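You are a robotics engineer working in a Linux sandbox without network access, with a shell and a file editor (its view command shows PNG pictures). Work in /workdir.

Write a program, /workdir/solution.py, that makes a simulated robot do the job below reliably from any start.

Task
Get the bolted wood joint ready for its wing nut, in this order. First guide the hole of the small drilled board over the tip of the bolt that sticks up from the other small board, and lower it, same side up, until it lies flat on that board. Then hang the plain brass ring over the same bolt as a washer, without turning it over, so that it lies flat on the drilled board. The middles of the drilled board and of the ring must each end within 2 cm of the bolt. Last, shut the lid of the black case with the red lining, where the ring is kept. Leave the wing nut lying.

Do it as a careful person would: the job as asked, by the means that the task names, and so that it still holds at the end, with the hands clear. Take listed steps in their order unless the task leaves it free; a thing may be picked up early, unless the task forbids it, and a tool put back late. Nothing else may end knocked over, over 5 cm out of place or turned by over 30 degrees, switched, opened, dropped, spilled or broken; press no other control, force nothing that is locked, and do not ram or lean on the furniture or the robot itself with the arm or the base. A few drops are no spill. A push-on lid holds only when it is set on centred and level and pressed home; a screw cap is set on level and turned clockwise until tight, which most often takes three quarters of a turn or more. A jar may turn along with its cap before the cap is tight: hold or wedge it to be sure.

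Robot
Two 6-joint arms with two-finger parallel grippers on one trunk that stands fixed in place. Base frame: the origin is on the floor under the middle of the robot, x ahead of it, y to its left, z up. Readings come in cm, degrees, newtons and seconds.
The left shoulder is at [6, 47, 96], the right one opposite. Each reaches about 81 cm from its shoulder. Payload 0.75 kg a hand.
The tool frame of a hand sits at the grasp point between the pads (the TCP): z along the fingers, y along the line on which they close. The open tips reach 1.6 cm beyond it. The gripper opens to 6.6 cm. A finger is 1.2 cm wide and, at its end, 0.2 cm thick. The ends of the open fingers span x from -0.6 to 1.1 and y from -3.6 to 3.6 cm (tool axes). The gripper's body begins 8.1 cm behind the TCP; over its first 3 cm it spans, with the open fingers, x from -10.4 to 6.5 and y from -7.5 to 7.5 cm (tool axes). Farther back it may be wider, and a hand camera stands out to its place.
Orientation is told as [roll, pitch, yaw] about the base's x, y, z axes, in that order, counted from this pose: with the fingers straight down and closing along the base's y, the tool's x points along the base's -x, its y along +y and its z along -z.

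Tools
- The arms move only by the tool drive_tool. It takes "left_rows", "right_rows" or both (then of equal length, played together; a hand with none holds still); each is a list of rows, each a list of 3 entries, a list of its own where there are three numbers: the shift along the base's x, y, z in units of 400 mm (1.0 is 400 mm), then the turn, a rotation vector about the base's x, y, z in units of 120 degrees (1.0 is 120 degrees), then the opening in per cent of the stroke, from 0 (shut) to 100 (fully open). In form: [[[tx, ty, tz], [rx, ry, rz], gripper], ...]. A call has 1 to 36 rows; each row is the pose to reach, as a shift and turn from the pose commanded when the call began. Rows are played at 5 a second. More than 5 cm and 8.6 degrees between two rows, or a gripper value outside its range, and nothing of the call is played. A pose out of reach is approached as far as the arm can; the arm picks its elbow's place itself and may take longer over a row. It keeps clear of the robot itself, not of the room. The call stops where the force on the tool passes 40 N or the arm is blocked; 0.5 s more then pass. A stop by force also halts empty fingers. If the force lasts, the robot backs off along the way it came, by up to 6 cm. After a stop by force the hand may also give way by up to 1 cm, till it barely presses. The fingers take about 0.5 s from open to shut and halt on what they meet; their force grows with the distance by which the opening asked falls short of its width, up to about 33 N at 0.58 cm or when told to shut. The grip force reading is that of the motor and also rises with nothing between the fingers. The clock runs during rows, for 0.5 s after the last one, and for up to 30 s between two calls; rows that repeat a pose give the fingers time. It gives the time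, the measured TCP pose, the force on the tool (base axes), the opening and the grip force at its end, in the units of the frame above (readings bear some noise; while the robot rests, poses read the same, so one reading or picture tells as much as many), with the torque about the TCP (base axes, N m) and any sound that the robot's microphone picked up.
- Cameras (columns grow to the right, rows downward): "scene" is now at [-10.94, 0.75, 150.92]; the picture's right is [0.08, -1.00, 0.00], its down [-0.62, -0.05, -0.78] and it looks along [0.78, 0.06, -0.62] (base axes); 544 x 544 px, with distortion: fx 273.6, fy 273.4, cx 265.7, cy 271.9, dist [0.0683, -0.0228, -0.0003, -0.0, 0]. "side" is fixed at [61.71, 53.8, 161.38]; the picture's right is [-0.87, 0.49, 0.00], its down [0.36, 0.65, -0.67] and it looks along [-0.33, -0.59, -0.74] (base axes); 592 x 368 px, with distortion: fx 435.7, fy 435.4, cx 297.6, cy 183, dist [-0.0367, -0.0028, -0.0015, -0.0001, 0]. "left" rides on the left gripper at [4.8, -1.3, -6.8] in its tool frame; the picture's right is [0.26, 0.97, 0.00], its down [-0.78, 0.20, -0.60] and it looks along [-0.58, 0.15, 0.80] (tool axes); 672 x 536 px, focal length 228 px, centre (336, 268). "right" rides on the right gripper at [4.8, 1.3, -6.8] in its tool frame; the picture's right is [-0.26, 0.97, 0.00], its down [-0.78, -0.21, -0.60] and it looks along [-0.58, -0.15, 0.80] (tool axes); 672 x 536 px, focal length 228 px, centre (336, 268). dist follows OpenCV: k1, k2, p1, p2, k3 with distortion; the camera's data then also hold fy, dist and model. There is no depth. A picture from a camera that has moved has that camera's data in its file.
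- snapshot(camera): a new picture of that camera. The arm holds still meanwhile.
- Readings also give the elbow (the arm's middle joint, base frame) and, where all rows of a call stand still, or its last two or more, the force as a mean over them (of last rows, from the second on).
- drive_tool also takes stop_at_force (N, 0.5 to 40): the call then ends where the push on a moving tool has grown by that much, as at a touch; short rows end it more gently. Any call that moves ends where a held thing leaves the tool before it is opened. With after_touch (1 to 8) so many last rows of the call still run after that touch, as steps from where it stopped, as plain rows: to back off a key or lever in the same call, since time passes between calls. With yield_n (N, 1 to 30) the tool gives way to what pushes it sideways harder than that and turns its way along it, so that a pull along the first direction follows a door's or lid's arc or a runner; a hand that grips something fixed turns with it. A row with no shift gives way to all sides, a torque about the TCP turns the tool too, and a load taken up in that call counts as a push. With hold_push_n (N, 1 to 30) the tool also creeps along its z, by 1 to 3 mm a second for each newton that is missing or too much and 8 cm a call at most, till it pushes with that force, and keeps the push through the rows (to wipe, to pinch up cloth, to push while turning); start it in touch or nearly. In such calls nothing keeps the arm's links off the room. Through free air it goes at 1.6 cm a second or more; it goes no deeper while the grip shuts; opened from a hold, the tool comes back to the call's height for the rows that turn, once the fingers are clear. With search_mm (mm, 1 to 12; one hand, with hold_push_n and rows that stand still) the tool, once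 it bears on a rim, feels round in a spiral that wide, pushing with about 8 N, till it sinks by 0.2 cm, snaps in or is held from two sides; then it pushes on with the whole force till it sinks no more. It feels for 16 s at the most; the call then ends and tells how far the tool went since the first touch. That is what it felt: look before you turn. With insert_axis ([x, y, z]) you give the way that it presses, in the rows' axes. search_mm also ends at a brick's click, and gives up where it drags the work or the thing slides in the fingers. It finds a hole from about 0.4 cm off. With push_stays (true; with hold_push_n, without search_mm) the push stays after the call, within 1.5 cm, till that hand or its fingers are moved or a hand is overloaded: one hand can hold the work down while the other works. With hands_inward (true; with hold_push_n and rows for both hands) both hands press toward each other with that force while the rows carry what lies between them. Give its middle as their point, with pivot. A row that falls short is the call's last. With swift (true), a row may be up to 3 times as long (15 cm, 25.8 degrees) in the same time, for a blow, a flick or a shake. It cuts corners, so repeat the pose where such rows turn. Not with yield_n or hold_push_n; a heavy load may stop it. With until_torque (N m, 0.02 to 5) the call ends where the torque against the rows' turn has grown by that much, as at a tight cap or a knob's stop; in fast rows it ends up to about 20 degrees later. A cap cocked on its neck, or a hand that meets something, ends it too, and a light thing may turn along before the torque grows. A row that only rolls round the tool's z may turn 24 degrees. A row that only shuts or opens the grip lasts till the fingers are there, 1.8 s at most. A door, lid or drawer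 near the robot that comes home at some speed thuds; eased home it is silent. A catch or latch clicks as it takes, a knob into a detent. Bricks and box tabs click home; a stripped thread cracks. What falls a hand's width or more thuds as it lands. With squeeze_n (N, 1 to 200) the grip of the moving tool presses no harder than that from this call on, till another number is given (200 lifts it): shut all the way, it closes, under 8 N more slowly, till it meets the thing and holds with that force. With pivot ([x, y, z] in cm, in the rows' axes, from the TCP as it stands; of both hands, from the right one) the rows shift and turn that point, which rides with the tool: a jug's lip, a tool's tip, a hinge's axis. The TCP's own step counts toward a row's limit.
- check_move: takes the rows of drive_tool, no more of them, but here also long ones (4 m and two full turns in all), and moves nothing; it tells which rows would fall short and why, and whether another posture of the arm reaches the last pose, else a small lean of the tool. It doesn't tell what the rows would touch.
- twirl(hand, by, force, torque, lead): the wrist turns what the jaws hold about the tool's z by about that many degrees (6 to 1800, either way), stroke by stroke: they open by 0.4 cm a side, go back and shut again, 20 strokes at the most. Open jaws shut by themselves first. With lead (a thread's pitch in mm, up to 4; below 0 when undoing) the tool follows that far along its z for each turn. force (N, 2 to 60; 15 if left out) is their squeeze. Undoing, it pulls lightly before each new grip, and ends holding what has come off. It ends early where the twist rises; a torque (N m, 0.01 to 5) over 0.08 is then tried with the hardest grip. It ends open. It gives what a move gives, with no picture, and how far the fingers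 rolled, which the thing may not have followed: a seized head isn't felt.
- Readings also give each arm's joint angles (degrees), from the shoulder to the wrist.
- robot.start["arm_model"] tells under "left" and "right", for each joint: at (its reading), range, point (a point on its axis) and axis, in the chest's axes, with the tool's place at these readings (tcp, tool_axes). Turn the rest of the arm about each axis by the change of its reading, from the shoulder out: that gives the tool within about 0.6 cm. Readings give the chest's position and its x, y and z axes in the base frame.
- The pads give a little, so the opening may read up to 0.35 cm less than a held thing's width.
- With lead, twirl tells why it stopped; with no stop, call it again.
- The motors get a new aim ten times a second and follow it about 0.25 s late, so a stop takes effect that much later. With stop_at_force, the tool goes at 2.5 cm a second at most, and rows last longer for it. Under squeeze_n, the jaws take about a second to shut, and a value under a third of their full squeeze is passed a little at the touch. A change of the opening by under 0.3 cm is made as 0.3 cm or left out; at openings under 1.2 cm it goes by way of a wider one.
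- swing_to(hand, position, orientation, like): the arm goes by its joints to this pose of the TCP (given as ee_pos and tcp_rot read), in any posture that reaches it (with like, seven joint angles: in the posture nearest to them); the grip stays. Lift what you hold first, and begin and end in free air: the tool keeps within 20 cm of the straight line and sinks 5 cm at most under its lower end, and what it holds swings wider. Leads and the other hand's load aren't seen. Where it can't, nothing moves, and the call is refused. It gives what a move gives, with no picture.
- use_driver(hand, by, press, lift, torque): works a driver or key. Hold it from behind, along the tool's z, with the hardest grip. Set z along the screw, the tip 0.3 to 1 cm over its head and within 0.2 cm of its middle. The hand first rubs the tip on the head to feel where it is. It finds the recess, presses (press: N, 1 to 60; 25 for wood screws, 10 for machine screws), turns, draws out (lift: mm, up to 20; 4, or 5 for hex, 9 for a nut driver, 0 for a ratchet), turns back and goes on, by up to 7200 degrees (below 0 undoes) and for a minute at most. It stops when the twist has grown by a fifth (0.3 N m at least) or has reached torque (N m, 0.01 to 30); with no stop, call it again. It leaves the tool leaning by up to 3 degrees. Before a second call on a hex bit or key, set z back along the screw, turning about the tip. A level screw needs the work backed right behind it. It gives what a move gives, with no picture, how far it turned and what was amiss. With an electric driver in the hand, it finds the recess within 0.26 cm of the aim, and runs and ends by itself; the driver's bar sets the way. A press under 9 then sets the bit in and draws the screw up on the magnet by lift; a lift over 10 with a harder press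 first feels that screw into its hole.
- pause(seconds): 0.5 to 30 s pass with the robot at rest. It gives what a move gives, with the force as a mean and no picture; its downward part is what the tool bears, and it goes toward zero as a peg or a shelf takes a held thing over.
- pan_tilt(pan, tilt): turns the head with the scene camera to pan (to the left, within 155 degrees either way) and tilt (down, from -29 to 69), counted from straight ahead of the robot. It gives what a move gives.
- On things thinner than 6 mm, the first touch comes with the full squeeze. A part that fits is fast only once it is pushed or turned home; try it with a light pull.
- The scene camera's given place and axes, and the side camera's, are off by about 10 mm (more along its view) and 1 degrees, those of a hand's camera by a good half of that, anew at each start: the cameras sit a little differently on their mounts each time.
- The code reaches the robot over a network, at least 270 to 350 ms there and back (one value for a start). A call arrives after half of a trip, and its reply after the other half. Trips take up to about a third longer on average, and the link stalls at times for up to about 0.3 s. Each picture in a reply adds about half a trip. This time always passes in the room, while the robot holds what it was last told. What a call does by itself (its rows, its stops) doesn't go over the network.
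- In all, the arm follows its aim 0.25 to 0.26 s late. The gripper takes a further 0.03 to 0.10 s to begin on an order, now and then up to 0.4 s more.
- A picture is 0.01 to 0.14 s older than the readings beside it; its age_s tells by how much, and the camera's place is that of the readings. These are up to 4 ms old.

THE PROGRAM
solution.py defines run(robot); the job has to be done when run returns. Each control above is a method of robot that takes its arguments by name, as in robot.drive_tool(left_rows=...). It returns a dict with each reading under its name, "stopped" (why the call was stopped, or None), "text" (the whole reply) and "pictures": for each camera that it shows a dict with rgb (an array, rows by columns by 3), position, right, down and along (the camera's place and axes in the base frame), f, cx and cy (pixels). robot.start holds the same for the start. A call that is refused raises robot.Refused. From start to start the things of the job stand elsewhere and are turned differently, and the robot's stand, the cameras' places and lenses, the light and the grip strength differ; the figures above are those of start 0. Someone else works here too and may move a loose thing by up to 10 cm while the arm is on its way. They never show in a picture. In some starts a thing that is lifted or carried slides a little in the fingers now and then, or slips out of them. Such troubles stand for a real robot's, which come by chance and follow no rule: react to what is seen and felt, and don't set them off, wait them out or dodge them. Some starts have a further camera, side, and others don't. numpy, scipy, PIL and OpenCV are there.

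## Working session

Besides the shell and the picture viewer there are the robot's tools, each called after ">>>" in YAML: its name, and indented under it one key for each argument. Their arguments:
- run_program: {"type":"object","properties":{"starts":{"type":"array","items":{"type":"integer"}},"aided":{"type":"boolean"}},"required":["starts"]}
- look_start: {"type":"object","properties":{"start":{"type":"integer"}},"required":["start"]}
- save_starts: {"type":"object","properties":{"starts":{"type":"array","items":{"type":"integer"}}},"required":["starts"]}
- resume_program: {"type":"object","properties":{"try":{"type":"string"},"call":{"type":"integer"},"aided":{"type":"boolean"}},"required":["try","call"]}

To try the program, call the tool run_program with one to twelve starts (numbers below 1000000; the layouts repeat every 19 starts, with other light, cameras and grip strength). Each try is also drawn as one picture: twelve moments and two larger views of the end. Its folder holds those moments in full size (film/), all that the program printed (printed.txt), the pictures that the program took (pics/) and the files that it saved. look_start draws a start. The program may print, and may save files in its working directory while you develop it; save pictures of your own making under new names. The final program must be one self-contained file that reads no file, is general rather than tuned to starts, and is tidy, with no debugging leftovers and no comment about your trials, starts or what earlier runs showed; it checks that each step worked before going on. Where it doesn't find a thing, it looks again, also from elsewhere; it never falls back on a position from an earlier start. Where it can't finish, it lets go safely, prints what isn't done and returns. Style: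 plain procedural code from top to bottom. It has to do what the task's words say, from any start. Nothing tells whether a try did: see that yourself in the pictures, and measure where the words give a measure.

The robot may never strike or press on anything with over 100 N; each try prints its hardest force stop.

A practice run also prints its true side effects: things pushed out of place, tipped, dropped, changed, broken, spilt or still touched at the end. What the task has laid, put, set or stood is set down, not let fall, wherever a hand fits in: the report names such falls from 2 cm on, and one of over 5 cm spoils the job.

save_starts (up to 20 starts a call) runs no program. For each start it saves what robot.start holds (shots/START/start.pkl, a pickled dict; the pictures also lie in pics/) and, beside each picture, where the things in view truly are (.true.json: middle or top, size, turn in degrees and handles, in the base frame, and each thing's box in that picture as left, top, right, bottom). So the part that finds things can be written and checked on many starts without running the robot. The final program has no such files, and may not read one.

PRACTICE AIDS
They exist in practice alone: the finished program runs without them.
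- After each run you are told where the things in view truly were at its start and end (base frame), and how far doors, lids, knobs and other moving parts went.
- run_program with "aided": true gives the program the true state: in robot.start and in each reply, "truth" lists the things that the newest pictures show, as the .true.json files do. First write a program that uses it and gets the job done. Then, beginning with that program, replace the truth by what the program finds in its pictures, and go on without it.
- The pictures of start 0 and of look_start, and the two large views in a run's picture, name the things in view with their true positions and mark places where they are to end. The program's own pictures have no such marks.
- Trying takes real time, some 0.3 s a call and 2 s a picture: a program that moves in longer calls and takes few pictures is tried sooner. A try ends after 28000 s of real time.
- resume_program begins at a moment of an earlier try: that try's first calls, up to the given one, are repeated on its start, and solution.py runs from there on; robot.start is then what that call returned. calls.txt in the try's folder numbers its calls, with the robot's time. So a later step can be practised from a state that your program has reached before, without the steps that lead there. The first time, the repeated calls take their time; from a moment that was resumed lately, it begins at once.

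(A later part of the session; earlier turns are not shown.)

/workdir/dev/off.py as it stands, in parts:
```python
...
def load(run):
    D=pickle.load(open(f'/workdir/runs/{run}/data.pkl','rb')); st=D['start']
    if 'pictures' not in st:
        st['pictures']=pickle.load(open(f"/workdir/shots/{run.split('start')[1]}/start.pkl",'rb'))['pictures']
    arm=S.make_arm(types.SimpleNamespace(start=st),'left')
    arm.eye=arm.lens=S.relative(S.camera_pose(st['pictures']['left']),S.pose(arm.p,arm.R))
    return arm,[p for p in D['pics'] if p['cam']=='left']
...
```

>>> run_program:
  starts: [115,116,117,118,119,120,121,122,123,124,125,126]

```text
start 115: the program ran to its end; ended at 177 s after 97 calls; force stops 0; side effects: none; picture: runs/039_start115/film.png
truly, at the start (base frame, cm): drilled board middle [44.2, 20.6, 80.9], turned -90.0 degrees; board with bolt middle [49.9, 4.2, 83.1], turned -50.0 degrees; brass ring middle [42.9, -15.3, 85.4], turned -90.0 degrees; red-lined case lid middle [57.7, -20.4, 92.2], turned to 104.0 degrees (shut 0.0, open 104.0); cleaner spray trigger middle [46.7, -35.1, 102.6], turned to -0.0 degrees (shut 0.0, open 22.0); buffing pad middle [42.9, -15.3, 82.9], turned -90.0 degrees; weed control spray trigger middle [55.9, -34.5, 102.6], turned to -0.0 degrees (shut 0.0, open 22.0); cleaner spray bottle middle [44.3, -37.8, 93.5], turned -132.0 degrees; red-lined case middle [47.0, -19.8, 82.5], turned -93.0 degrees; coiled black cable middle [48.8, -23.4, 81.6]; weed control spray bottle middle [53.5, -37.2, 93.5], turned -132.0 degrees; glue bottle cap middle [35.8, -53.3, 91.1], turned -150.0 degrees; glue bottle middle [35.8, -53.3, 86.2], turned -150.0 degrees; small screwdriver middle [57.7, 26.2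, 82.0], turned -2.0 degrees; smoked plastic case lid middle [74.9, -17.1, 104.3], turned to -0.0 degrees (shut 0.0, open 100.0); wing nut middle [62.0, 8.0, 81.0], turned -90.0 degrees
truly, at the end (base frame, cm): drilled board middle [50.0, 4.4, 82.8], turned -107.0 degrees; board with bolt middle [50.0, 4.4, 83.1], turned -50.0 degrees; brass ring middle [49.2, 4.1, 84.2], turned -72.0 degrees; red-lined case lid middle [47.1, -19.7, 86.2], turned to -0.0 degrees (shut 0.0, open 104.0); buffing pad middle [43.1, -15.2, 82.9], turned -90.0 degrees; cleaner spray trigger middle [46.7, -35.1, 102.6], turned to -0.0 degrees (shut 0.0, open 22.0); red-lined case middle [47.2, -19.8, 82.5], turned -93.0 degrees; coiled black cable middle [49.0, -23.4, 81.6]; cleaner spray bottle middle [44.3, -37.8, 93.5], turned -132.0 degrees; weed control spray trigger middle [55.9, -34.5, 102.6], turned to -0.0 degrees (shut 0.0, open 22.0); weed control spray bottle middle [53.5, -37.2, 93.5], turned -132.0 degrees; small screwdriver middle [57.7, 26.2, 82.0], turned -2.0 degrees; wing nut middle [62.0, 8.0, 81.0], turned -90.0 degrees; pliers handle middle [53.7, 28.6, 80.4], turned to 0.0 degrees (shut 0.0, open 30.0); pliers middle [53.5, 30.5, 80.4], turned -12.0 degrees; smoked plastic case middle [75.0, -17.1, 101.0], turned -90.0 degrees
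truly, parts that move: red-lined case lid turns from 0 (shut) to 104 (open) degrees: 104 at the start, -0 to 104 on the way, -0 at the end; cleaner spray trigger turns from 0 (shut) to 22 (open) degrees: -0 at the start, -0 to -0 on the way, -0 at the end; weed control spray trigger turns from 0 (shut) to 22 (open) degrees: -0 at the start, -0 to -0 on the way, -0 at the end; smoked plastic case lid turns from 0 (shut) to 100 (open) degrees: -0 at the start, -0 to -0 on the way, -0 at the end; pliers handle turns from 0 (shut) to 30 (open) degrees: 0 at the start, 0 to 0 on the way, 0 at the end; oilstone box lid turns from 0 (shut) to 108 (open) degrees: 108 at the start, 108 to 108 on the way, 108 at the end; parts organiser lid turns from 0 (shut) to 92 (open) degrees: -0 at the start, -0 to -0 on the way, -0 at the end; clear storage box lid turns from 0 (shut) to 100 (open) degrees: -0 at the start, -0 to -0 on the way, -0 at the end

start 116: the program ran to its end; ended at 179 s after 107 calls; force stops 0; side effects: none; picture: runs/039_start116/film.png
truly, at the start (base frame, cm): drilled board middle [42.2, 16.3, 80.9], turned -90.0 degrees; board with bolt middle [39.2, 4.8, 83.1], turned 30.0 degrees; brass ring middle [37.9, -15.3, 85.4], turned -90.0 degrees; red-lined case lid middle [52.7, -20.4, 92.2], turned to 104.0 degrees (shut 0.0, open 104.0); cleaner spray trigger middle [41.7, -35.1, 102.6], turned to -0.0 degrees (shut 0.0, open 22.0); weed control spray trigger middle [50.9, -34.5, 102.6], turned to -0.0 degrees (shut 0.0, open 22.0); cleaner spray bottle middle [39.3, -37.8, 93.5], turned -132.0 degrees; buffing pad middle [37.9, -15.3, 82.9], turned -90.0 degrees; red-lined case middle [42.0, -19.8, 82.5], turned -93.0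 degrees; weed control spray bottle middle [48.5, -37.2, 93.5], turned -132.0 degrees; coiled black cable middle [43.8, -23.4, 81.6]; glue bottle cap middle [30.8, -53.3, 91.1], turned -150.0 degrees; small screwdriver middle [52.7, 26.2, 82.0], turned -2.0 degrees; wing nut middle [57.0, 8.0, 81.0], turned -90.0 degrees; pliers handle middle [48.7, 28.6, 80.4], turned to 0.0 degrees (shut 0.0, open 30.0); smoked plastic case lid middle [69.9, -17.1, 104.3], turned to -0.0 degrees (shut 0.0, open 100.0)
truly, at the end (base frame, cm): drilled board middle [39.4, 4.7, 82.8], turned -114.0 degrees; board with bolt middle [39.3, 4.7, 83.1], turned 31.0 degrees; brass ring middle [39.7, 4.4, 84.2], turned -74.0 degrees; red-lined case lid middle [42.0, -19.8, 86.2], turned to -0.0 degrees (shut 0.0, open 104.0); buffing pad middle [37.7, -15.5, 82.9], turned -90.0 degrees; cleaner spray trigger middle [41.7, -35.1, 102.6], turned to -0.0 degrees (shut 0.0, open 22.0); red-lined case middle [42.0, -19.8, 82.5], turned -93.0 degrees; coiled black cable middle [43.8, -23.5, 81.6]; weed control spray trigger middle [50.9, -34.5, 102.6], turned to -0.0 degrees (shut 0.0, open 22.0); cleaner spray bottle middle [39.3, -37.8, 93.5], turned -132.0 degrees; weed control spray bottle middle [48.5, -37.2, 93.5], turned -132.0 degrees; small screwdriver middle [52.7, 26.2, 82.0], turned -2.0 degrees; wing nut middle [57.0, 8.0, 81.0], turned -90.0 degrees; pliers handle middle [48.7, 28.6, 80.4], turned to 0.0 degrees (shut 0.0, open 30.0); pliers middle [48.5, 30.5, 80.4], turned -12.0 degrees; smoked plastic case middle [70.0, -17.1, 101.0], turned -90.0 degrees
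truly, parts that move: red-lined case lid turns from 0 (shut) to 104 (open) degrees: 104 at the start, -0 to 104 on the way, -0 at the end; cleaner spray trigger turns from 0 (shut) to 22 (open) degrees: -0 at the start, -0 to -0 on the way, -0 at the end; weed control spray trigger turns from 0 (shut) to 22 (open) degrees: -0 at the start, -0 to -0 on the way, -0 at the end; pliers handle turns from 0 (shut) to 30 (open) degrees: 0 at the start, 0 to 0 on the way, 0 at the end; smoked plastic case lid turns from 0 (shut) to 100 (open) degrees: -0 at the start, -0 to -0 on the way, -0 at the end; parts organiser lid turns from 0 (shut) to 92 (open) degrees: -0 at the start, -0 to -0 on the way, -0 at the end; clear storage box lid turns from 0 (shut) to 100 (open) degrees: -0 at the start, -0 to -0 on the way, -0 at the end
mount_board: the thing slipped out of the fingers
check_board: the drilled board is not on the bolt

start 117: the program ran to its end; ended at 175 s after 98 calls; force stops 0; side effects: none; picture: runs/039_start117/film.png
truly, at the start (base frame, cm): drilled board middle [37.3, 19.0, 80.9], turned -90.0 degrees; board with bolt middle [39.6, 4.6, 83.1], turned -95.0 degrees; brass ring middle [37.9, -15.3, 85.4], turned -90.0 degrees; red-lined case lid middle [52.7, -20.4, 92.2], turned to 104.0 degrees (shut 0.0, open 104.0); cleaner spray trigger middle [41.7, -35.1, 102.6], turned to -0.0 degrees (shut 0.0, open 22.0); weed control spray trigger middle [50.9, -34.5, 102.6], turned to -0.0 degrees (shut 0.0, open 22.0); cleaner spray bottle middle [39.3, -37.8, 93.5], turned -132.0 degrees; buffing pad middle [37.9, -15.3, 82.9], turned -90.0 degrees; weed control spray bottle middle [48.5, -37.2, 93.5], turned -132.0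 degrees; red-lined case middle [42.0, -19.8, 82.5], turned -93.0 degrees; coiled black cable middle [43.8, -23.4, 81.6]; glue bottle cap middle [30.8, -53.3, 91.1], turned -150.0 degrees; small screwdriver middle [52.7, 26.2, 82.0], turned -2.0 degrees; wing nut middle [57.0, 8.0, 81.0], turned -90.0 degrees; pliers handle middle [48.7, 28.6, 80.4], turned to 0.0 degrees (shut 0.0, open 30.0); smoked plastic case lid middle [69.9, -17.1, 104.3], turned to -0.0 degrees (shut 0.0, open 100.0)
truly, at the end (base frame, cm): drilled board middle [39.8, 4.8, 82.8], turned -115.0 degrees; board with bolt middle [39.7, 4.8, 83.1], turned -95.0 degrees; brass ring middle [40.0, 4.7, 84.2], turned -74.0 degrees; red-lined case lid middle [42.0, -19.8, 86.2], turned to -0.0 degrees (shut 0.0, open 104.0); buffing pad middle [38.0, -15.3, 82.9], turned -90.0 degrees; cleaner spray trigger middle [41.7, -35.1, 102.6], turned to -0.0 degrees (shut 0.0, open 22.0); red-lined case middle [42.0, -19.8, 82.5], turned -93.0 degrees; coiled black cable middle [43.8, -23.5, 81.6]; cleaner spray bottle middle [39.3, -37.8, 93.5], turned -132.0 degrees; weed control spray trigger middle [50.9, -34.5, 102.6], turned to -0.0 degrees (shut 0.0, open 22.0); weed control spray bottle middle [48.5, -37.2, 93.5], turned -132.0 degrees; small screwdriver middle [52.7, 26.2, 82.0], turned -2.0 degrees; wing nut middle [57.0, 8.0, 81.0], turned -90.0 degrees; pliers handle middle [48.7, 28.6, 80.4], turned to 0.0 degrees (shut 0.0, open 30.0); pliers middle [48.5, 30.5, 80.4], turned -12.0 degrees; bent chrome tube middle [57.6, 25.3, 81.1], turned -106.0 degrees
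truly, parts that move: red-lined case lid turns from 0 (shut) to 104 (open) degrees: 104 at the start, -0 to 104 on the way, -0 at the end; cleaner spray trigger turns from 0 (shut) to 22 (open) degrees: -0 at the start, -0 to -0 on the way, -0 at the end; weed control spray trigger turns from 0 (shut) to 22 (open) degrees: -0 at the start, -0 to -0 on the way, -0 at the end; pliers handle turns from 0 (shut) to 30 (open) degrees: 0 at the start, 0 to 0 on the way, 0 at the end; smoked plastic case lid turns from 0 (shut) to 100 (open) degrees: -0 at the start, -0 to -0 on the way, -0 at the end; parts organiser lid turns from 0 (shut) to 92 (open) degrees: -0 at the start, -0 to -0 on the way, -0 at the end; clear storage box lid turns from 0 (shut) to 100 (open) degrees: -0 at the start, -0 to -0 on the way, -0 at the end

start 118: the program ran to its end; ended at 754 s after 432 calls; force stops 0; side effects: none; picture: runs/039_start118/film.png
truly, at the start (base frame, cm): drilled board middle [41.4, 21.0, 80.9], turned -90.0 degrees; board with bolt middle [39.1, 6.2, 83.1], turned -84.0 degrees; brass ring middle [37.9, -15.3, 85.4], turned -90.0 degrees; red-lined case lid middle [52.7, -20.4, 92.2], turned to 104.0 degrees (shut 0.0, open 104.0); cleaner spray trigger middle [41.7, -35.1, 102.6], turned to -0.0 degrees (shut 0.0, open 22.0); weed control spray trigger middle [50.9, -34.5, 102.6], turned to -0.0 degrees (shut 0.0, open 22.0); buffing pad middle [37.9, -15.3, 82.9], turned -90.0 degrees; cleaner spray bottle middle [39.3, -37.8, 93.5], turned -132.0 degrees; red-lined case middle [42.0, -19.8, 82.5], turned -93.0 degrees; coiled black cable middle [43.8, -23.4, 81.6]; weed control spray bottle middle [48.5, -37.2, 93.5], turned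 -132.0 degrees; glue bottle cap middle [30.8, -53.3, 91.1], turned -150.0 degrees; smoked plastic case lid middle [69.9, -17.1, 104.3], turned to -0.0 degrees (shut 0.0, open 100.0); small screwdriver middle [52.7, 26.2, 82.0], turned -2.0 degrees; smoked plastic case middle [70.0, -17.1, 101.0], turned -90.0 degrees; wing nut middle [57.0, 8.0, 81.0], turned -90.0 degrees
truly, at the end (base frame, cm): drilled board middle [41.4, 21.0, 80.9], turned -90.0 degrees; board with bolt middle [39.1, 6.2, 83.1], turned -84.0 degrees; brass ring middle [37.9, -15.3, 85.4], turned -90.0 degrees; red-lined case lid middle [52.7, -20.4, 92.2], turned to 104.0 degrees (shut 0.0, open 104.0); wing nut middle [57.0, 8.0, 81.0], turned -90.0 degrees; 30 mm bolt middle [59.6, -2.0, 80.9], turned -75.0 degrees; cleaner spray trigger middle [41.7, -35.1, 102.6], turned to -0.0 degrees (shut 0.0, open 22.0); 30 mm bolt middle [63.3, -1.9, 80.9], turned -115.0 degrees; small screwdriver middle [52.7, 26.2, 82.0], turned -2.0 degrees; bent chrome tube middle [57.6, 25.3, 81.1], turned -106.0 degrees; buffing pad middle [37.9, -15.3, 82.9], turned -90.0 degrees; 40 mm bolt middle [59.7, -11.8, 80.9], turned -75.0 degrees; pliers handle middle [48.7, 28.6, 80.4], turned to 0.0 degrees (shut 0.0, open 30.0); 40 mm bolt middle [63.1, -11.7, 80.9], turned -115.0 degrees; pliers middle [48.5, 30.5, 80.4], turned -12.0 degrees; red-lined case middle [42.0, -19.8, 82.5], turned -93.0 degrees
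truly, parts that move: red-lined case lid turns from 0 (shut) to 104 (open) degrees: 104 at the start, 104 to 104 on the way, 104 at the end; cleaner spray trigger turns from 0 (shut) to 22 (open) degrees: -0 at the start, -0 to -0 on the way, -0 at the end; weed control spray trigger turns from 0 (shut) to 22 (open) degrees: -0 at the start, -0 to -0 on the way, -0 at the end; smoked plastic case lid turns from 0 (shut) to 100 (open) degrees: -0 at the start, -0 to -0 on the way, -0 at the end; pliers handle turns from 0 (shut) to 30 (open) degrees: 0 at the start, 0 to 0 on the way, 0 at the end; oilstone box lid turns from 0 (shut) to 108 (open) degrees: 108 at the start, 108 to 108 on the way, 108 at the end; hand drill crank turns from 0 (shut) to 360 (open) degrees: 0 at the start, 0 to 0 on the way, 0 at the end
mount_board: the board with the bolt was not found
check_board: the drilled board was not found
mount_board: the board with the bolt was not found
check_board: the drilled board was not found
mount_board: the board with the bolt was not found
check_board: the drilled board was not found
mount_board: the board with the bolt was not found
check_board: the drilled board was not found
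mount_board: the board with the bolt was not found
check_board: the drilled board was not found
mount_board: the board with the bolt was not found
check_board: the drilled board was not found
mount_board: the board with the bolt was not found
check_board: the drilled board was not found
mount_board: the board with the bolt was not found
check_board: the drilled board was not found
Not done: putting the drilled board on the bolt, hanging the ring on the bolt, shutting the lid

start 119: the program ran to its end; ended at 236 s after 136 calls; force stops 0; side effects: none; picture: runs/039_start119/film.png
truly, at the start (base frame, cm): drilled board middle [35.3, 15.3, 80.9], turned -90.0 degrees; board with bolt middle [34.0, -1.9, 83.1], turned 5.0 degrees; brass ring middle [32.9, -15.3, 85.4], turned -90.0 degrees; red-lined case lid middle [47.7, -20.4, 92.2], turned to 104.0 degrees (shut 0.0, open 104.0); cleaner spray trigger middle [36.7, -35.1, 102.6], turned to -0.0 degrees (shut 0.0, open 22.0); weed control spray trigger middle [45.9, -34.5, 102.6], turned to -0.0 degrees (shut 0.0, open 22.0); cleaner spray bottle middle [34.3, -37.8, 93.5], turned -132.0 degrees; weed control spray bottle middle [43.5, -37.2, 93.5], turned -132.0 degrees; coiled black cable middle [38.8, -23.4, 81.6]; glue bottle cap middle [26.3, -53.2, 91.1], turned -152.0 degrees; red-lined case middle [37.0, -19.8, 82.5], turned -93.0 degrees; buffing pad middle [32.9, -15.3, 82.9], turned -90.0 degrees; smoked plastic case lid middle [64.9, -17.2, 104.3], turned to -0.0 degrees (shut 0.0, open 100.0); steel rod middle [40.6, -61.2, 97.2], turned 1.0 degrees; putty tin middle [36.6, -58.5, 90.8], turned -151.0 degrees; smoked plastic case middle [65.0, -17.2, 101.0], turned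 -90.0 degrees
truly, at the end (base frame, cm): drilled board middle [34.0, -2.0, 82.8], turned -105.0 degrees; board with bolt middle [34.0, -1.9, 83.1], turned 6.0 degrees; brass ring middle [34.3, -2.1, 84.2], turned -79.0 degrees; red-lined case lid middle [37.0, -19.8, 86.2], turned to -0.0 degrees (shut 0.0, open 104.0); buffing pad middle [33.1, -15.2, 82.9], turned -90.0 degrees; cleaner spray trigger middle [36.7, -35.1, 102.6], turned to -0.0 degrees (shut 0.0, open 22.0); red-lined case middle [37.0, -19.8, 82.5], turned -93.0 degrees; coiled black cable middle [38.8, -23.4, 81.6]; cleaner spray bottle middle [34.3, -37.8, 93.5], turned -132.0 degrees; weed control spray trigger middle [45.9, -34.5, 102.6], turned to -0.0 degrees (shut 0.0, open 22.0); weed control spray bottle middle [43.5, -37.2, 93.5], turned -132.0 degrees; small screwdriver middle [47.7, 26.2, 82.0], turned -2.0 degrees; wing nut middle [52.0, 8.0, 81.0], turned -90.0 degrees; pliers handle middle [43.7, 28.6, 80.4], turned to 0.0 degrees (shut 0.0, open 30.0); pliers middle [43.5, 30.5, 80.4], turned -12.0 degrees; bent chrome tube middle [52.7, 25.3, 81.1], turned -106.0 degrees
truly, parts that move: red-lined case lid turns from 0 (shut) to 104 (open) degrees: 104 at the start, -0 to 104 on the way, -0 at the end; cleaner spray trigger turns from 0 (shut) to 22 (open) degrees: -0 at the start, -0 to -0 on the way, -0 at the end; weed control spray trigger turns from 0 (shut) to 22 (open) degrees: -0 at the start, -0 to -0 on the way, -0 at the end; smoked plastic case lid turns from 0 (shut) to 100 (open) degrees: -0 at the start, -0 to -0 on the way, -0 at the end; pliers handle turns from 0 (shut) to 30 (open) degrees: 0 at the start, 0 to 0 on the way, 0 at the end; oilstone box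 lid turns from 0 (shut) to 108 (open) degrees: 108 at the start, 108 to 108 on the way, 108 at the end; parts organiser lid turns from 0 (shut) to 92 (open) degrees: -0 at the start, -0 to -0 on the way, -0 at the end; clear storage box lid turns from 0 (shut) to 100 (open) degrees: -0 at the start, -0 to -0 on the way, -0 at the end
mount_board: the board with the bolt was not found
check_board: the drilled board is not on the bolt

start 120: the program ran to its end; ended at 181 s after 105 calls; force stops 0; side effects: none; picture: runs/039_start120/film.png
truly, at the start (base frame, cm): drilled board middle [39.9, 20.4, 80.9], turned -90.0 degrees; board with bolt middle [44.6, 5.7, 83.1], turned -80.0 degrees; brass ring middle [37.9, -15.3, 85.4], turned -90.0 degrees; red-lined case lid middle [52.7, -20.4, 92.2], turned to 104.0 degrees (shut 0.0, open 104.0); cleaner spray trigger middle [41.7, -35.1, 102.6], turned to -0.0 degrees (shut 0.0, open 22.0); weed control spray trigger middle [50.9, -34.5, 102.6], turned to -0.0 degrees (shut 0.0, open 22.0); buffing pad middle [37.9, -15.3, 82.9], turned -90.0 degrees; cleaner spray bottle middle [39.3, -37.8, 93.5], turned -132.0 degrees; red-lined case middle [42.0, -19.8, 82.5], turned -93.0 degrees; coiled black cable middle [43.8, -23.4, 81.6]; weed control spray bottle middle [48.5, -37.2, 93.5], turned -132.0 degrees; glue bottle cap middle [30.8, -53.3, 91.1], turned -150.0 degrees; wing nut middle [57.0, 8.0, 81.0], turned -90.0 degrees; smoked plastic case lid middle [69.9, -17.1, 104.3], turned to -0.0 degrees (shut 0.0, open 100.0); small screwdriver middle [52.7, 26.2, 82.0], turned -2.0 degrees; smoked plastic case middle [70.0, -17.1, 101.0], turned -90.0 degrees
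truly, at the end (base frame, cm): drilled board middle [44.8, 5.7, 82.8], turned -111.0 degrees; board with bolt middle [44.7, 5.7, 83.1], turned -80.0 degrees; brass ring middle [44.9, 5.6, 84.2], turned -69.0 degrees; red-lined case lid middle [42.1, -19.8, 86.2], turned to -0.0 degrees (shut 0.0, open 104.0); buffing pad middle [38.1, -15.3, 82.9], turned -90.0 degrees; cleaner spray trigger middle [41.7, -35.1, 102.6], turned to -0.0 degrees (shut 0.0, open 22.0); red-lined case middle [42.2, -19.8, 82.5], turned -93.0 degrees; coiled black cable middle [44.0, -23.5, 81.6]; weed control spray trigger middle [50.9, -34.5, 102.6], turned to -0.0 degrees (shut 0.0, open 22.0); cleaner spray bottle middle [39.3, -37.8, 93.5], turned -132.0 degrees; weed control spray bottle middle [48.5, -37.2, 93.5], turned -132.0 degrees; small screwdriver middle [52.7, 26.2, 82.0], turned -2.0 degrees; wing nut middle [57.0, 8.0, 81.0], turned -90.0 degrees; pliers handle middle [48.7, 28.6, 80.4], turned to 0.0 degrees (shut 0.0, open 30.0); pliers middle [48.5, 30.5, 80.4], turned -12.0 degrees; smoked plastic case middle [70.0, -17.1, 101.0], turned -90.0 degrees
truly, parts that move: red-lined case lid turns from 0 (shut) to 104 (open) degrees: 104 at the start, -0 to 104 on the way, -0 at the end; cleaner spray trigger turns from 0 (shut) to 22 (open) degrees: -0 at the start, -0 to -0 on the way, -0 at the end; weed control spray trigger turns from 0 (shut) to 22 (open) degrees: -0 at the start, -0 to -0 on the way, -0 at the end; smoked plastic case lid turns from 0 (shut) to 100 (open) degrees: -0 at the start, -0 to -0 on the way, -0 at the end; pliers handle turns from 0 (shut) to 30 (open) degrees: 0 at the start, 0 to 0 on the way, 0 at the end; oilstone box lid turns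 from 0 (shut) to 108 (open) degrees: 108 at the start, 108 to 108 on the way, 108 at the end; parts organiser lid turns from 0 (shut) to 92 (open) degrees: -0 at the start, -0 to -0 on the way, -0 at the end; clear storage box lid turns from 0 (shut) to 100 (open) degrees: -0 at the start, -0 to -0 on the way, -0 at the end

start 121: the program ran to its end; ended at 167 s after 90 calls; force stops 0; side effects: none; picture: runs/039_start121/film.png
truly, at the start (base frame, cm): drilled board middle [39.6, 23.1, 80.9], turned -90.0 degrees; board with bolt middle [44.6, 13.0, 83.1], turned -173.0 degrees; brass ring middle [37.9, -10.3, 85.4], turned -90.0 degrees; red-lined case lid middle [52.7, -15.4, 92.2], turned to 104.0 degrees (shut 0.0, open 104.0); cleaner spray trigger middle [41.7, -30.1, 102.6], turned to -0.0 degrees (shut 0.0, open 22.0); weed control spray trigger middle [50.9, -29.5, 102.6], turned to -0.0 degrees (shut 0.0, open 22.0); cleaner spray bottle middle [39.3, -32.8, 93.5], turned -132.0 degrees; buffing pad middle [37.9, -10.3, 82.9], turned -90.0 degrees; weed control spray bottle middle [48.5, -32.2, 93.5], turned -132.0 degrees; red-lined case middle [42.0, -14.8, 82.5], turned -93.0 degrees; coiled black cable middle [43.8, -18.4, 81.6]; glue bottle cap middle [30.8, -48.3, 91.1], turned -150.0 degrees; smoked plastic case lid middle [69.9, -12.1, 104.3], turned to -0.0 degrees (shut 0.0, open 100.0); smoked plastic case middle [70.0, -12.1, 101.0], turned -90.0 degrees; glue bottle middle [30.8, -48.3, 86.2], turned -150.0 degrees; small screwdriver middle [52.7, 31.2, 82.0], turned -2.0 degrees
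truly, at the end (base frame, cm): drilled board middle [44.8, 13.0, 82.8], turned -104.0 degrees; board with bolt middle [44.7, 13.1, 83.1], turned -173.0 degrees; brass ring middle [45.2, 12.9, 84.2], turned -74.0 degrees; red-lined case lid middle [42.0, -14.8, 86.2], turned to -0.0 degrees (shut 0.0, open 104.0); buffing pad middle [38.0, -10.3, 82.9], turned -90.0 degrees; cleaner spray trigger middle [41.7, -30.1, 102.6], turned to -0.0 degrees (shut 0.0, open 22.0); red-lined case middle [42.1, -14.8, 82.5], turned -93.0 degrees; coiled black cable middle [43.9, -18.4, 81.6]; weed control spray trigger middle [50.9, -29.5, 102.6], turned to -0.0 degrees (shut 0.0, open 22.0); cleaner spray bottle middle [39.3, -32.8, 93.5], turned -132.0 degrees; weed control spray bottle middle [48.5, -32.2, 93.5], turned -132.0 degrees; small screwdriver middle [52.7, 31.2, 82.0], turned -2.0 degrees; wing nut middle [57.0, 13.0, 81.0], turned -90.0 degrees; pliers handle middle [48.7, 33.6, 80.4], turned to 0.0 degrees (shut 0.0, open 30.0); pliers middle [48.5, 35.5, 80.4], turned -12.0 degrees; smoked plastic case middle [70.0, -12.1, 101.0], turned -90.0 degrees
truly, parts that move: red-lined case lid turns from 0 (shut) to 104 (open) degrees: 104 at the start, -0 to 104 on the way, -0 at the end; cleaner spray trigger turns from 0 (shut) to 22 (open) degrees: -0 at the start, -0 to -0 on the way, -0 at the end; weed control spray trigger turns from 0 (shut) to 22 (open) degrees: -0 at the start, -0 to -0 on the way, -0 at the end; smoked plastic case lid turns from 0 (shut) to 100 (open) degrees: -0 at the start, -0 to -0 on the way, -0 at the end; pliers handle turns from 0 (shut) to 30 (open) degrees: 0 at the start, 0 to 0 on the way, 0 at the end; parts organiser lid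 turns from 0 (shut) to 92 (open) degrees: -0 at the start, -0 to -0 on the way, -0 at the end; clear storage box lid turns from 0 (shut) to 100 (open) degrees: -0 at the start, -0 to -0 on the way, -0 at the end

start 122: the program ran to its end; ended at 177 s after 95 calls; force stops 0; side effects: none; picture: runs/039_start122/film.png
truly, at the start (base frame, cm): drilled board middle [43.4, 14.2, 80.9], turned -90.0 degrees; board with bolt middle [47.1, 2.7, 83.1], turned 162.0 degrees; brass ring middle [42.9, -10.3, 85.4], turned -90.0 degrees; red-lined case lid middle [57.7, -15.4, 92.2], turned to 104.0 degrees (shut 0.0, open 104.0); cleaner spray trigger middle [46.7, -30.1, 102.6], turned to -0.0 degrees (shut 0.0, open 22.0); buffing pad middle [42.9, -10.3, 82.9], turned -90.0 degrees; cleaner spray bottle middle [44.3, -32.8, 93.5], turned -132.0 degrees; weed control spray trigger middle [55.9, -29.5, 102.6], turned to -0.0 degrees (shut 0.0, open 22.0); red-lined case middle [47.0, -14.8, 82.5], turned -93.0 degrees; coiled black cable middle [48.8, -18.4, 81.6]; weed control spray bottle middle [53.5, -32.2, 93.5], turned -132.0 degrees; glue bottle cap middle [35.8, -48.3, 91.1], turned -150.0 degrees; glue bottle middle [35.8, -48.3, 86.2], turned -150.0 degrees
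truly, at the end (base frame, cm): drilled board middle [47.2, 2.7, 82.8], turned -104.0 degrees; board with bolt middle [47.2, 2.8, 83.1], turned 162.0 degrees; brass ring middle [47.5, 2.8, 84.2], turned -75.0 degrees; red-lined case lid middle [46.9, -14.8, 86.2], turned to -0.0 degrees (shut 0.0, open 104.0); buffing pad middle [42.9, -10.3, 82.9], turned -90.0 degrees; cleaner spray trigger middle [46.7, -30.1, 102.6], turned to -0.0 degrees (shut 0.0, open 22.0); red-lined case middle [47.0, -14.8, 82.5], turned -93.0 degrees; coiled black cable middle [48.8, -18.5, 81.6]; cleaner spray bottle middle [44.3, -32.8, 93.5], turned -132.0 degrees; weed control spray trigger middle [55.9, -29.5, 102.6], turned to -0.0 degrees (shut 0.0, open 22.0); weed control spray bottle middle [53.5, -32.2, 93.5], turned -132.0 degrees; small screwdriver middle [57.7, 31.2, 82.0], turned -2.0 degrees; wing nut middle [62.0, 13.0, 81.0], turned -90.0 degrees; pliers handle middle [53.7, 33.6, 80.4], turned to 0.0 degrees (shut 0.0, open 30.0); pliers middle [53.5, 35.5, 80.4], turned -12.0 degrees; bent chrome tube middle [62.7, 30.3, 81.1], turned -106.0 degrees
truly, parts that move: red-lined case lid turns from 0 (shut) to 104 (open) degrees: 104 at the start, -0 to 104 on the way, -0 at the end; cleaner spray trigger turns from 0 (shut) to 22 (open) degrees: -0 at the start, -0 to -0 on the way, -0 at the end; weed control spray trigger turns from 0 (shut) to 22 (open) degrees: -0 at the start, -0 to -0 on the way, -0 at the end; pliers handle turns from 0 (shut) to 30 (open) degrees: 0 at the start, 0 to 0 on the way, 0 at the end; parts organiser lid turns from 0 (shut) to 92 (open) degrees: -0 at the start, -0 to -0 on the way, -0 at the end; smoked plastic case lid turns from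 0 (shut) to 100 (open) degrees: -0 at the start, -0 to -0 on the way, -0 at the end; clear storage box lid turns from 0 (shut) to 100 (open) degrees: -0 at the start, -0 to -0 on the way, -0 at the end

start 123: the program ran to its end; ended at 223 s after 145 calls; force stops 0; side effects: none; picture: runs/039_start123/film.png
truly, at the start (base frame, cm): drilled board middle [55.5, 15.3, 80.9], turned -90.0 degrees; board with bolt middle [46.2, 0.6, 83.1], turned 58.0 degrees; brass ring middle [42.9, -15.3, 85.4], turned -90.0 degrees; red-lined case lid middle [57.7, -20.4, 92.2], turned to 104.0 degrees (shut 0.0, open 104.0); cleaner spray trigger middle [46.7, -35.1, 102.6], turned to -0.0 degrees (shut 0.0, open 22.0); buffing pad middle [42.9, -15.3, 82.9], turned -90.0 degrees; weed control spray trigger middle [55.9, -34.5, 102.6], turned to -0.0 degrees (shut 0.0, open 22.0); cleaner spray bottle middle [44.3, -37.8, 93.5], turned -132.0 degrees; red-lined case middle [47.0, -19.8, 82.5], turned -93.0 degrees; coiled black cable middle [48.8, -23.4, 81.6]; weed control spray bottle middle [53.5, -37.2, 93.5], turned -132.0 degrees; glue bottle cap middle [35.8, -53.3, 91.1], turned -150.0 degrees; glue bottle middle [35.8, -53.3, 86.2], turned -150.0 degrees; small screwdriver middle [57.7, 26.2, 82.0], turned -2.0 degrees
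truly, at the end (base frame, cm): drilled board middle [45.8, 1.3, 82.8], turned -113.0 degrees; board with bolt middle [45.7, 1.3, 83.1], turned 59.0 degrees; brass ring middle [45.6, 1.0, 84.2], turned -76.0 degrees; red-lined case lid middle [46.6, -20.4, 86.2], turned to -0.0 degrees (shut 0.0, open 104.0); buffing pad middle [42.3, -16.1, 82.9], turned -87.0 degrees; red-lined case middle [46.6, -20.4, 82.5], turned -90.0 degrees; cleaner spray trigger middle [46.7, -35.1, 102.6], turned to -0.0 degrees (shut 0.0, open 22.0); coiled black cable middle [48.6, -23.9, 81.6]; cleaner spray bottle middle [44.3, -37.8, 93.5], turned -132.0 degrees; weed control spray trigger middle [55.9, -34.5, 102.6], turned to -0.0 degrees (shut 0.0, open 22.0); weed control spray bottle middle [53.5, -37.2, 93.5], turned -132.0 degrees; small screwdriver middle [57.7, 26.2, 82.0], turned -2.0 degrees; wing nut middle [62.0, 8.0, 81.0], turned -90.0 degrees; pliers handle middle [53.7, 28.6, 80.4], turned to 0.0 degrees (shut 0.0, open 30.0); 50 mm bolt middle [64.9, -21.6, 80.9], turned -75.0 degrees; 40 mm bolt middle [64.7, -11.8, 80.9], turned -75.0 degrees
truly, parts that move: red-lined case lid turns from 0 (shut) to 104 (open) degrees: 104 at the start, -0 to 104 on the way, -0 at the end; cleaner spray trigger turns from 0 (shut) to 22 (open) degrees: -0 at the start, -0 to -0 on the way, -0 at the end; weed control spray trigger turns from 0 (shut) to 22 (open) degrees: -0 at the start, -0 to -0 on the way, -0 at the end; pliers handle turns from 0 (shut) to 30 (open) degrees: 0 at the start, 0 to 0 on the way, 0 at the end; oilstone box lid turns from 0 (shut) to 108 (open) degrees: 108 at the start, 108 to 108 on the way, 108 at the end; smoked plastic case lid turns from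 0 (shut) to 100 (open) degrees: -0 at the start, -0 to -0 on the way, -0 at the end; clear storage box lid turns from 0 (shut) to 100 (open) degrees: -0 at the start, -0 to -0 on the way, -0 at the end; parts organiser lid turns from 0 (shut) to 92 (open) degrees: -0 at the start, -0 to -0 on the way, -0 at the end

start 124: the program ran to its end; ended at 194 s after 113 calls; force stops 0; side effects: none; picture: runs/039_start124/film.png
truly, at the start (base frame, cm): drilled board middle [44.2, 18.6, 80.9], turned -90.0 degrees; board with bolt middle [47.0, 3.2, 83.1], turned -7.0 degrees; brass ring middle [42.9, -15.3, 85.4], turned -90.0 degrees; red-lined case lid middle [57.7, -20.4, 92.2], turned to 104.0 degrees (shut 0.0, open 104.0); cleaner spray trigger middle [46.7, -35.1, 102.6], turned to -0.0 degrees (shut 0.0, open 22.0); weed control spray trigger middle [55.9, -34.5, 102.6], turned to -0.0 degrees (shut 0.0, open 22.0); cleaner spray bottle middle [44.3, -37.8, 93.5], turned -132.0 degrees; buffing pad middle [42.9, -15.3, 82.9], turned -90.0 degrees; weed control spray bottle middle [53.5, -37.2, 93.5], turned -132.0 degrees; red-lined case middle [47.0, -19.8, 82.5], turned -93.0 degrees; coiled black cable middle [48.8, -23.4, 81.6]; glue bottle cap middle [35.8, -53.3, 91.1], turned -150.0 degrees; glue bottle middle [35.8, -53.3, 86.2], turned -150.0 degrees; putty tin middle [46.3, -58.5, 90.8], turned -150.0 degrees; steel rod middle [50.3, -61.2, 97.2], turned 2.0 degrees; wax tin middle [45.3, -58.5, 85.0], turned -150.0 degrees
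truly, at the end (base frame, cm): drilled board middle [47.0, 3.4, 82.8], turned -110.0 degrees; board with bolt middle [47.0, 3.4, 83.1], turned -7.0 degrees; brass ring middle [47.1, 3.5, 84.2], turned -73.0 degrees; red-lined case lid middle [47.0, -19.8, 86.2], turned to -0.0 degrees (shut 0.0, open 104.0); buffing pad middle [43.0, -15.3, 82.9], turned -90.0 degrees; cleaner spray trigger middle [46.7, -35.1, 102.6], turned to -0.0 degrees (shut 0.0, open 22.0); red-lined case middle [47.1, -19.8, 82.5], turned -93.0 degrees; coiled black cable middle [48.9, -23.4, 81.6]; cleaner spray bottle middle [44.3, -37.8, 93.5], turned -132.0 degrees; weed control spray trigger middle [55.9, -34.5, 102.6], turned to -0.0 degrees (shut 0.0, open 22.0); weed control spray bottle middle [53.5, -37.2, 93.5], turned -132.0 degrees; small screwdriver middle [57.7, 26.2, 82.0], turned -2.0 degrees; wing nut middle [62.0, 8.0, 81.0], turned -90.0 degrees; pliers handle middle [53.7, 28.6, 80.4], turned to 0.0 degrees (shut 0.0, open 30.0); 50 mm bolt middle [64.9, -21.6, 80.9], turned -75.0 degrees; 40 mm bolt middle [64.7, -11.8, 80.9], turned -75.0 degrees
truly, parts that move: red-lined case lid turns from 0 (shut) to 104 (open) degrees: 104 at the start, -0 to 104 on the way, -0 at the end; cleaner spray trigger turns from 0 (shut) to 22 (open) degrees: -0 at the start, -0 to -0 on the way, -0 at the end; weed control spray trigger turns from 0 (shut) to 22 (open) degrees: -0 at the start, -0 to -0 on the way, -0 at the end; pliers handle turns from 0 (shut) to 30 (open) degrees: 0 at the start, 0 to 0 on the way, 0 at the end; smoked plastic case lid turns from 0 (shut) to 100 (open) degrees: -0 at the start, -0 to -0 on the way, -0 at the end; clear storage box lid turns from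 0 (shut) to 100 (open) degrees: -0 at the start, -0 to -0 on the way, -0 at the end; parts organiser lid turns from 0 (shut) to 92 (open) degrees: -0 at the start, -0 to -0 on the way, -0 at the end

start 125: the program ran to its end; ended at 226 s after 139 calls; force stops 0; side effects: none; picture: runs/039_start125/film.png
truly, at the start (base frame, cm): drilled board middle [38.6, 25.2, 80.9], turned -90.0 degrees; board with bolt middle [41.0, 10.3, 83.1], turned 103.0 degrees; brass ring middle [37.9, -10.3, 85.4], turned -90.0 degrees; red-lined case lid middle [52.7, -15.4, 92.2], turned to 104.0 degrees (shut 0.0, open 104.0); cleaner spray trigger middle [41.7, -30.1, 102.6], turned to -0.0 degrees (shut 0.0, open 22.0); buffing pad middle [37.9, -10.3, 82.9], turned -90.0 degrees; weed control spray trigger middle [50.9, -29.5, 102.6], turned to -0.0 degrees (shut 0.0, open 22.0); cleaner spray bottle middle [39.3, -32.8, 93.5], turned -132.0 degrees; red-lined case middle [42.0, -14.8, 82.5], turned -93.0 degrees; coiled black cable middle [43.8, -18.4, 81.6]; weed control spray bottle middle [48.5, -32.2, 93.5], turned -132.0 degrees; glue bottle cap middle [30.8, -48.3, 91.1], turned -150.0 degrees; small screwdriver middle [52.7, 31.2, 82.0], turned -2.0 degrees; wing nut middle [57.0, 13.0, 81.0], turned -90.0 degrees; pliers handle middle [48.7, 33.6, 80.4], turned to 0.0 degrees (shut 0.0, open 30.0); smoked plastic case lid middle [69.9, -12.1, 104.3], turned to -0.0 degrees (shut 0.0, open 100.0)
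truly, at the end (base frame, cm): drilled board middle [41.2, 10.1, 82.8], turned -109.0 degrees; board with bolt middle [41.2, 10.2, 83.1], turned 103.0 degrees; brass ring middle [41.3, 10.2, 84.2], turned -70.0 degrees; red-lined case lid middle [42.1, -14.8, 86.2], turned to -0.0 degrees (shut 0.0, open 104.0); cleaner spray trigger middle [41.7, -30.1, 102.6], turned to -0.0 degrees (shut 0.0, open 22.0); buffing pad middle [38.1, -10.2, 82.9], turned -90.0 degrees; red-lined case middle [42.1, -14.8, 82.5], turned -93.0 degrees; coiled black cable middle [43.9, -18.5, 81.6]; cleaner spray bottle middle [39.3, -32.8, 93.5], turned -132.0 degrees; weed control spray bottle middle [48.5, -32.2, 93.5], turned -132.0 degrees; small screwdriver middle [52.7, 31.2, 82.0], turned -2.0 degrees; wing nut middle [57.0, 13.0, 81.0], turned -90.0 degrees; 50 mm bolt middle [59.9, -16.6, 80.9], turned -75.0 degrees; pliers handle middle [48.7, 33.6, 80.4], turned to 0.0 degrees (shut 0.0, open 30.0); 40 mm bolt middle [59.7, -6.8, 80.9], turned -75.0 degrees; pliers middle [48.5, 35.5, 80.4], turned -12.0 degrees
truly, parts that move: red-lined case lid turns from 0 (shut) to 104 (open) degrees: 104 at the start, -0 to 104 on the way, -0 at the end; cleaner spray trigger turns from 0 (shut) to 22 (open) degrees: -0 at the start, -0 to -0 on the way, -0 at the end; weed control spray trigger turns from 0 (shut) to 22 (open) degrees: -0 at the start, -0 to -0 on the way, -0 at the end; pliers handle turns from 0 (shut) to 30 (open) degrees: 0 at the start, 0 to 0 on the way, 0 at the end; smoked plastic case lid turns from 0 (shut) to 100 (open) degrees: -0 at the start, -0 to -0 on the way, -0 at the end; clear storage box lid turns from 0 (shut) to 100 (open) degrees: -0 at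 the start, -0 to -0 on the way, -0 at the end; parts organiser lid turns from 0 (shut) to 92 (open) degrees: -0 at the start, -0 to -0 on the way, -0 at the end

start 126: the program ran to its end; ended at 183 s after 100 calls; force stops 0; side effects: none; picture: runs/039_start126/film.png
truly, at the start (base frame, cm): drilled board middle [38.7, 23.9, 80.9], turned -90.0 degrees; board with bolt middle [42.4, 7.1, 83.1], turned -72.0 degrees; brass ring middle [37.9, -10.3, 85.4], turned -90.0 degrees; red-lined case lid middle [52.7, -15.4, 92.2], turned to 104.0 degrees (shut 0.0, open 104.0); cleaner spray trigger middle [41.7, -30.1, 102.6], turned to -0.0 degrees (shut 0.0, open 22.0); weed control spray trigger middle [50.9, -29.5, 102.6], turned to -0.0 degrees (shut 0.0, open 22.0); cleaner spray bottle middle [39.3, -32.8, 93.5], turned -132.0 degrees; buffing pad middle [37.9, -10.3, 82.9], turned -90.0 degrees; red-lined case middle [42.0, -14.8, 82.5], turned -93.0 degrees; weed control spray bottle middle [48.5, -32.2, 93.5], turned -132.0 degrees; coiled black cable middle [43.8, -18.4, 81.6]; glue bottle cap middle [30.8, -48.3, 91.1], turned -150.0 degrees; smoked plastic case lid middle [69.9, -12.1, 104.3], turned to -0.0 degrees (shut 0.0, open 100.0); glue bottle middle [30.8, -48.3, 86.2], turned -150.0 degrees; smoked plastic case middle [70.0, -12.1, 101.0], turned -90.0 degrees; 50 mm bolt middle [59.9, -16.6, 80.9], turned -75.0 degrees
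truly, at the end (base frame, cm): drilled board middle [42.5, 7.1, 82.8], turned -112.0 degrees; board with bolt middle [42.4, 7.2, 83.1], turned -72.0 degrees; brass ring middle [42.6, 7.0, 84.2], turned -72.0 degrees; red-lined case lid middle [42.0, -14.8, 86.2], turned to -0.0 degrees (shut 0.0, open 104.0); buffing pad middle [38.1, -10.2, 82.9], turned -90.0 degrees; cleaner spray trigger middle [41.7, -30.1, 102.6], turned to -0.0 degrees (shut 0.0, open 22.0); red-lined case middle [42.0, -14.8, 82.5], turned -93.0 degrees; coiled black cable middle [43.8, -18.4, 81.6]; cleaner spray bottle middle [39.3, -32.8, 93.5], turned -132.0 degrees; weed control spray trigger middle [50.9, -29.5, 102.6], turned to -0.0 degrees (shut 0.0, open 22.0); weed control spray bottle middle [48.5, -32.2, 93.5], turned -132.0 degrees; small screwdriver middle [52.7, 31.2, 82.0], turned -2.0 degrees; wing nut middle [57.0, 13.0, 81.0], turned -90.0 degrees; pliers handle middle [48.7, 33.6, 80.4], turned to 0.0 degrees (shut 0.0, open 30.0); 50 mm bolt middle [59.9, -16.6, 80.9], turned -75.0 degrees; pliers middle [48.5, 35.5, 80.4], turned -12.0 degrees
truly, parts that move: red-lined case lid turns from 0 (shut) to 104 (open) degrees: 104 at the start, -0 to 104 on the way, -0 at the end; cleaner spray trigger turns from 0 (shut) to 22 (open) degrees: -0 at the start, -0 to -0 on the way, -0 at the end; weed control spray trigger turns from 0 (shut) to 22 (open) degrees: -0 at the start, -0 to -0 on the way, -0 at the end; smoked plastic case lid turns from 0 (shut) to 100 (open) degrees: -0 at the start, -0 to -0 on the way, -0 at the end; pliers handle turns from 0 (shut) to 30 (open) degrees: 0 at the start, 0 to 0 on the way, 0 at the end; clear storage box lid turns from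 0 (shut) to 100 (open) degrees: -0 at the start, -0 to -0 on the way, -0 at the end; parts organiser lid turns from 0 (shut) to 92 (open) degrees: -0 at the start, -0 to -0 on the way, -0 at the end
```

```bash
cd /workdir && ls runs/039_start118/pics | head -20; ls runs/039_start118/pics | wc -l; ls runs/039_start119/pics | head -30; cat mont.py; cat dev/off.py | head -40; cat runs/039_start118/pics/*left.json | head -c 900
```

```text
000_left.json
000_left.png
000_right.json
000_right.png
000_scene.json
000_scene.png
000_side.json
000_side.png
002_right.json
002_right.png
007_left.json
007_left.png
009_left.json
009_left.png
013_left.json
013_left.png
016_left.json
016_left.png
017_left.json
017_left.png
306
000_left.json
000_left.png
000_right.json
000_right.png
000_scene.json
000_scene.png
000_side.json
000_side.png
002_right.json
002_right.png
007_left.json
007_left.png
009_left.json
009_left.png
011_left.json
011_left.png
015_left.json
015_left.png
016_left.json
016_left.png
020_left.json
020_left.png
022_left.json
022_left.png
025_left.json
025_left.png
027_left.json
027_left.png
031_left.json
031_left.png
import cv2,sys,numpy as np
def mont(ims,cols,out,scale=1):
    h=max(i.shape[0] for i in ims); w=max(i.shape[1] for i in ims)
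    rows=(len(ims)+cols-1)//cols
    M=np.zeros((rows*h,cols*w,3),np.uint8)
    for k,i in enumerate(ims):
        M[(k//cols)*h:(k//cols)*h+i.shape[0],(k%cols)*w:(k%cols)*w+i.shape[1]]=i
    if scale!=1: M=cv2.resize(M,None,fx=scale,fy=scale,interpolation=cv2.INTER_AREA if scale<1 else cv2.INTER_CUBIC)
    cv2.imwrite(out,M)
if __name__=='__main__':
    out=sys.argv[1]; cols=int(sys.argv[2]); sc=float(sys.argv[3])
    mont([cv2.imread(f) for f in sys.argv[4:]],cols,out,sc)
"""offline helpers"""
import pickle,sys,glob,cv2,numpy as np,types
sys.path[:0]=['/workdir','/workdir/dev']
from mont import mont
np.set_printoptions(precision=2,suppress=True,linewidth=220)
S=types.ModuleType('S')
exec(compile(''.join(open(f).read() for f in sorted(glob.glob('/workdir/dev/p[0-9]_*.py'))),'sol','exec'),S.__dict__)
S.log=lambda *a:None
def load(run):
    D=pickle.load(open(f'/workdir/runs/{run}/data.pkl','rb')); st=D['start']
    if 'pictures' not in st:
        st['pictures']=pickle.load(open(f"/workdir/shots/{run.split('start')[1]}/start.pkl",'rb'))['pictures']
    arm=S.make_arm(types.SimpleNamespace(start=st),'left')
    arm.eye=arm.lens=S.relative(S.camera_pose(st['pictures']['left']),S.pose(arm.p,arm.R))
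    return arm,[p for p in D['pics'] if p['cam']=='left']
def view(arm,p):
    arm.opening=p['last']['left_opening']
    for k,v in p.get('state',{}).items(): setattr(arm,k,v)
    if p['rgb'].ndim<3: p=dict(p,rgb=cv2.imdecode(p['rgb'],1))
    return S.make_view(arm,p)
def truth(p,n):
    t=[t for t in p['read'].get('truth',[]) if t['name']==n]
    return (np.array(t[0]['centre']),t[0]['yaw']) if t else (None,None)
def draw(v,things,box=None,k=1,txt='',gamma=1):
    im=(255*(v.rgb[...,::-1]/255)**gamma).astype(np.uint8); x0=y0=0
    if box is not None:
        x0,y0,w,h=[int(a) for a in box]; im=cv2.warpAffine(im,np.float32([[1,0,-x0],[0,1,-y0]]),(w,h))
    im=cv2.resize(im,None,fx=k,fy=k,interpolation=cv2.INTER_CUBIC)
    for t in things:
        if t is None: continue
        for q,a,f in zip(*t.dbg):
            if np.all(np.abs(q)<5000): cv2.circle(im,tuple((((q-[x0,y0]+.5)*k-.5)*16).round().astype(int)),20,(0,255,0) if a else (0,255,255) if f else (0,0,255),-1,cv2.LINE_AA,4)
    cv2.putText(im,txt,(4,16),0,.5,(255,255,255),1)
    return im
RUNS=[r.split('/')[-1] for r in sorted(glob.glob('/workdir/runs/00[35]_*'))]
{"position": [23.45, 5.3, 117.37], "right": [-0.256, 0.9666, 0.0141], "down": [0.7805, 0.1981, 0.5929], "along": [0.5703, 0.1628, -0.8051], "f": 228.5, "cx": 336.0, "cy": 268.0, "age_s": 0.049}{"position": [36.76, 13.21, 113.11], "right": [0.2253, -0.9676, 0.1139], "down": [-0.965, -0.2054, 0.1634], "along": [-0.1347, -0.1467, -0.9799], "f": 228.5, "cx": 336.0, "cy": 268.0, "age_s": 0.031}{"position": [38.63, 15.4, 108.24], "right": [0.2229, -0.9666, 0.1269], "down": [-0.9698, -0.2066, 0.1298], "along": [-0.0993, -0.1521, -0.9834], "f": 228.5, "cx": 336.0, "cy": 268.0, "age_s": 0.041}{"position": [44.79, 17.26, 108.53], "right": [0.2171, -0.9665, 0.137], "down":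 [-0.9718, -0.2008, 0.124], "along": [-0.0924, -0.1601, -0.9828], "f": 228.5, "cx": 336.0, "cy": 268.0, "age_s": 0.048}{"position": [42.58, 21.26, 107.81], "right": [0.2286, -0.9662, 0.1193], "down": [-0.9682, -0.2128, 0.1317], "a
```

```bash
cd /workdir && python3 mont.py v/a118.png 2 0.9 runs/039_start118/pics/009_left.png runs/039_start118/pics/013_left.png runs/039_start119/pics/009_left.png runs/039_start119/pics/011_left.png; cat runs/039_start118/calls.txt | head -24; cat runs/039_start118/pics/009_left.json; python3 -c "
import pickle;d=pickle.load(open('shots/4/start.pkl','rb'));print(d.keys())"
```

```text
1 2.5 s drive_tool
2 2.9 s snapshot
3 8.5 s drive_tool
4 13.8 s drive_tool
5 14.3 s snapshot
6 16.2 s drive_tool
7 16.6 s snapshot
8 18.6 s drive_tool
9 20.0 s drive_tool
10 20.4 s snapshot
11 22.3 s drive_tool
12 23.6 s drive_tool
13 24.1 s snapshot
14 26.6 s snapshot
15 29.3 s drive_tool
16 30.6 s drive_tool
17 31.0 s snapshot
18 33.3 s drive_tool
19 34.6 s drive_tool
20 35.0 s snapshot
21 37.7 s drive_tool
22 38.2 s snapshot
23 41.6 s drive_tool
24 42.0 s snapshot
{"position": [38.63, 15.4, 108.24], "right": [0.2229, -0.9666, 0.1269], "down": [-0.9698, -0.2066, 0.1298], "along": [-0.0993, -0.1521, -0.9834], "f": 228.5, "cx": 336.0, "cy": 268.0, "age_s": 0.041}dict_keys(['stopped', 'text', 't', 'left_ee_pos', 'left_tcp_rot', 'left_wrist_force', 'left_moment', 'left_opening', 'left_grip_force', 'left_joint angles', 'left_elbow', 'right_ee_pos', 'right_tcp_rot', 'right_wrist_force', 'right_moment', 'right_opening', 'right_grip_force', 'right_joint angles', 'right_elbow', 'chest position', 'chest axes', 'head pan, tilt', 'pictures', 'arm_model'])
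```

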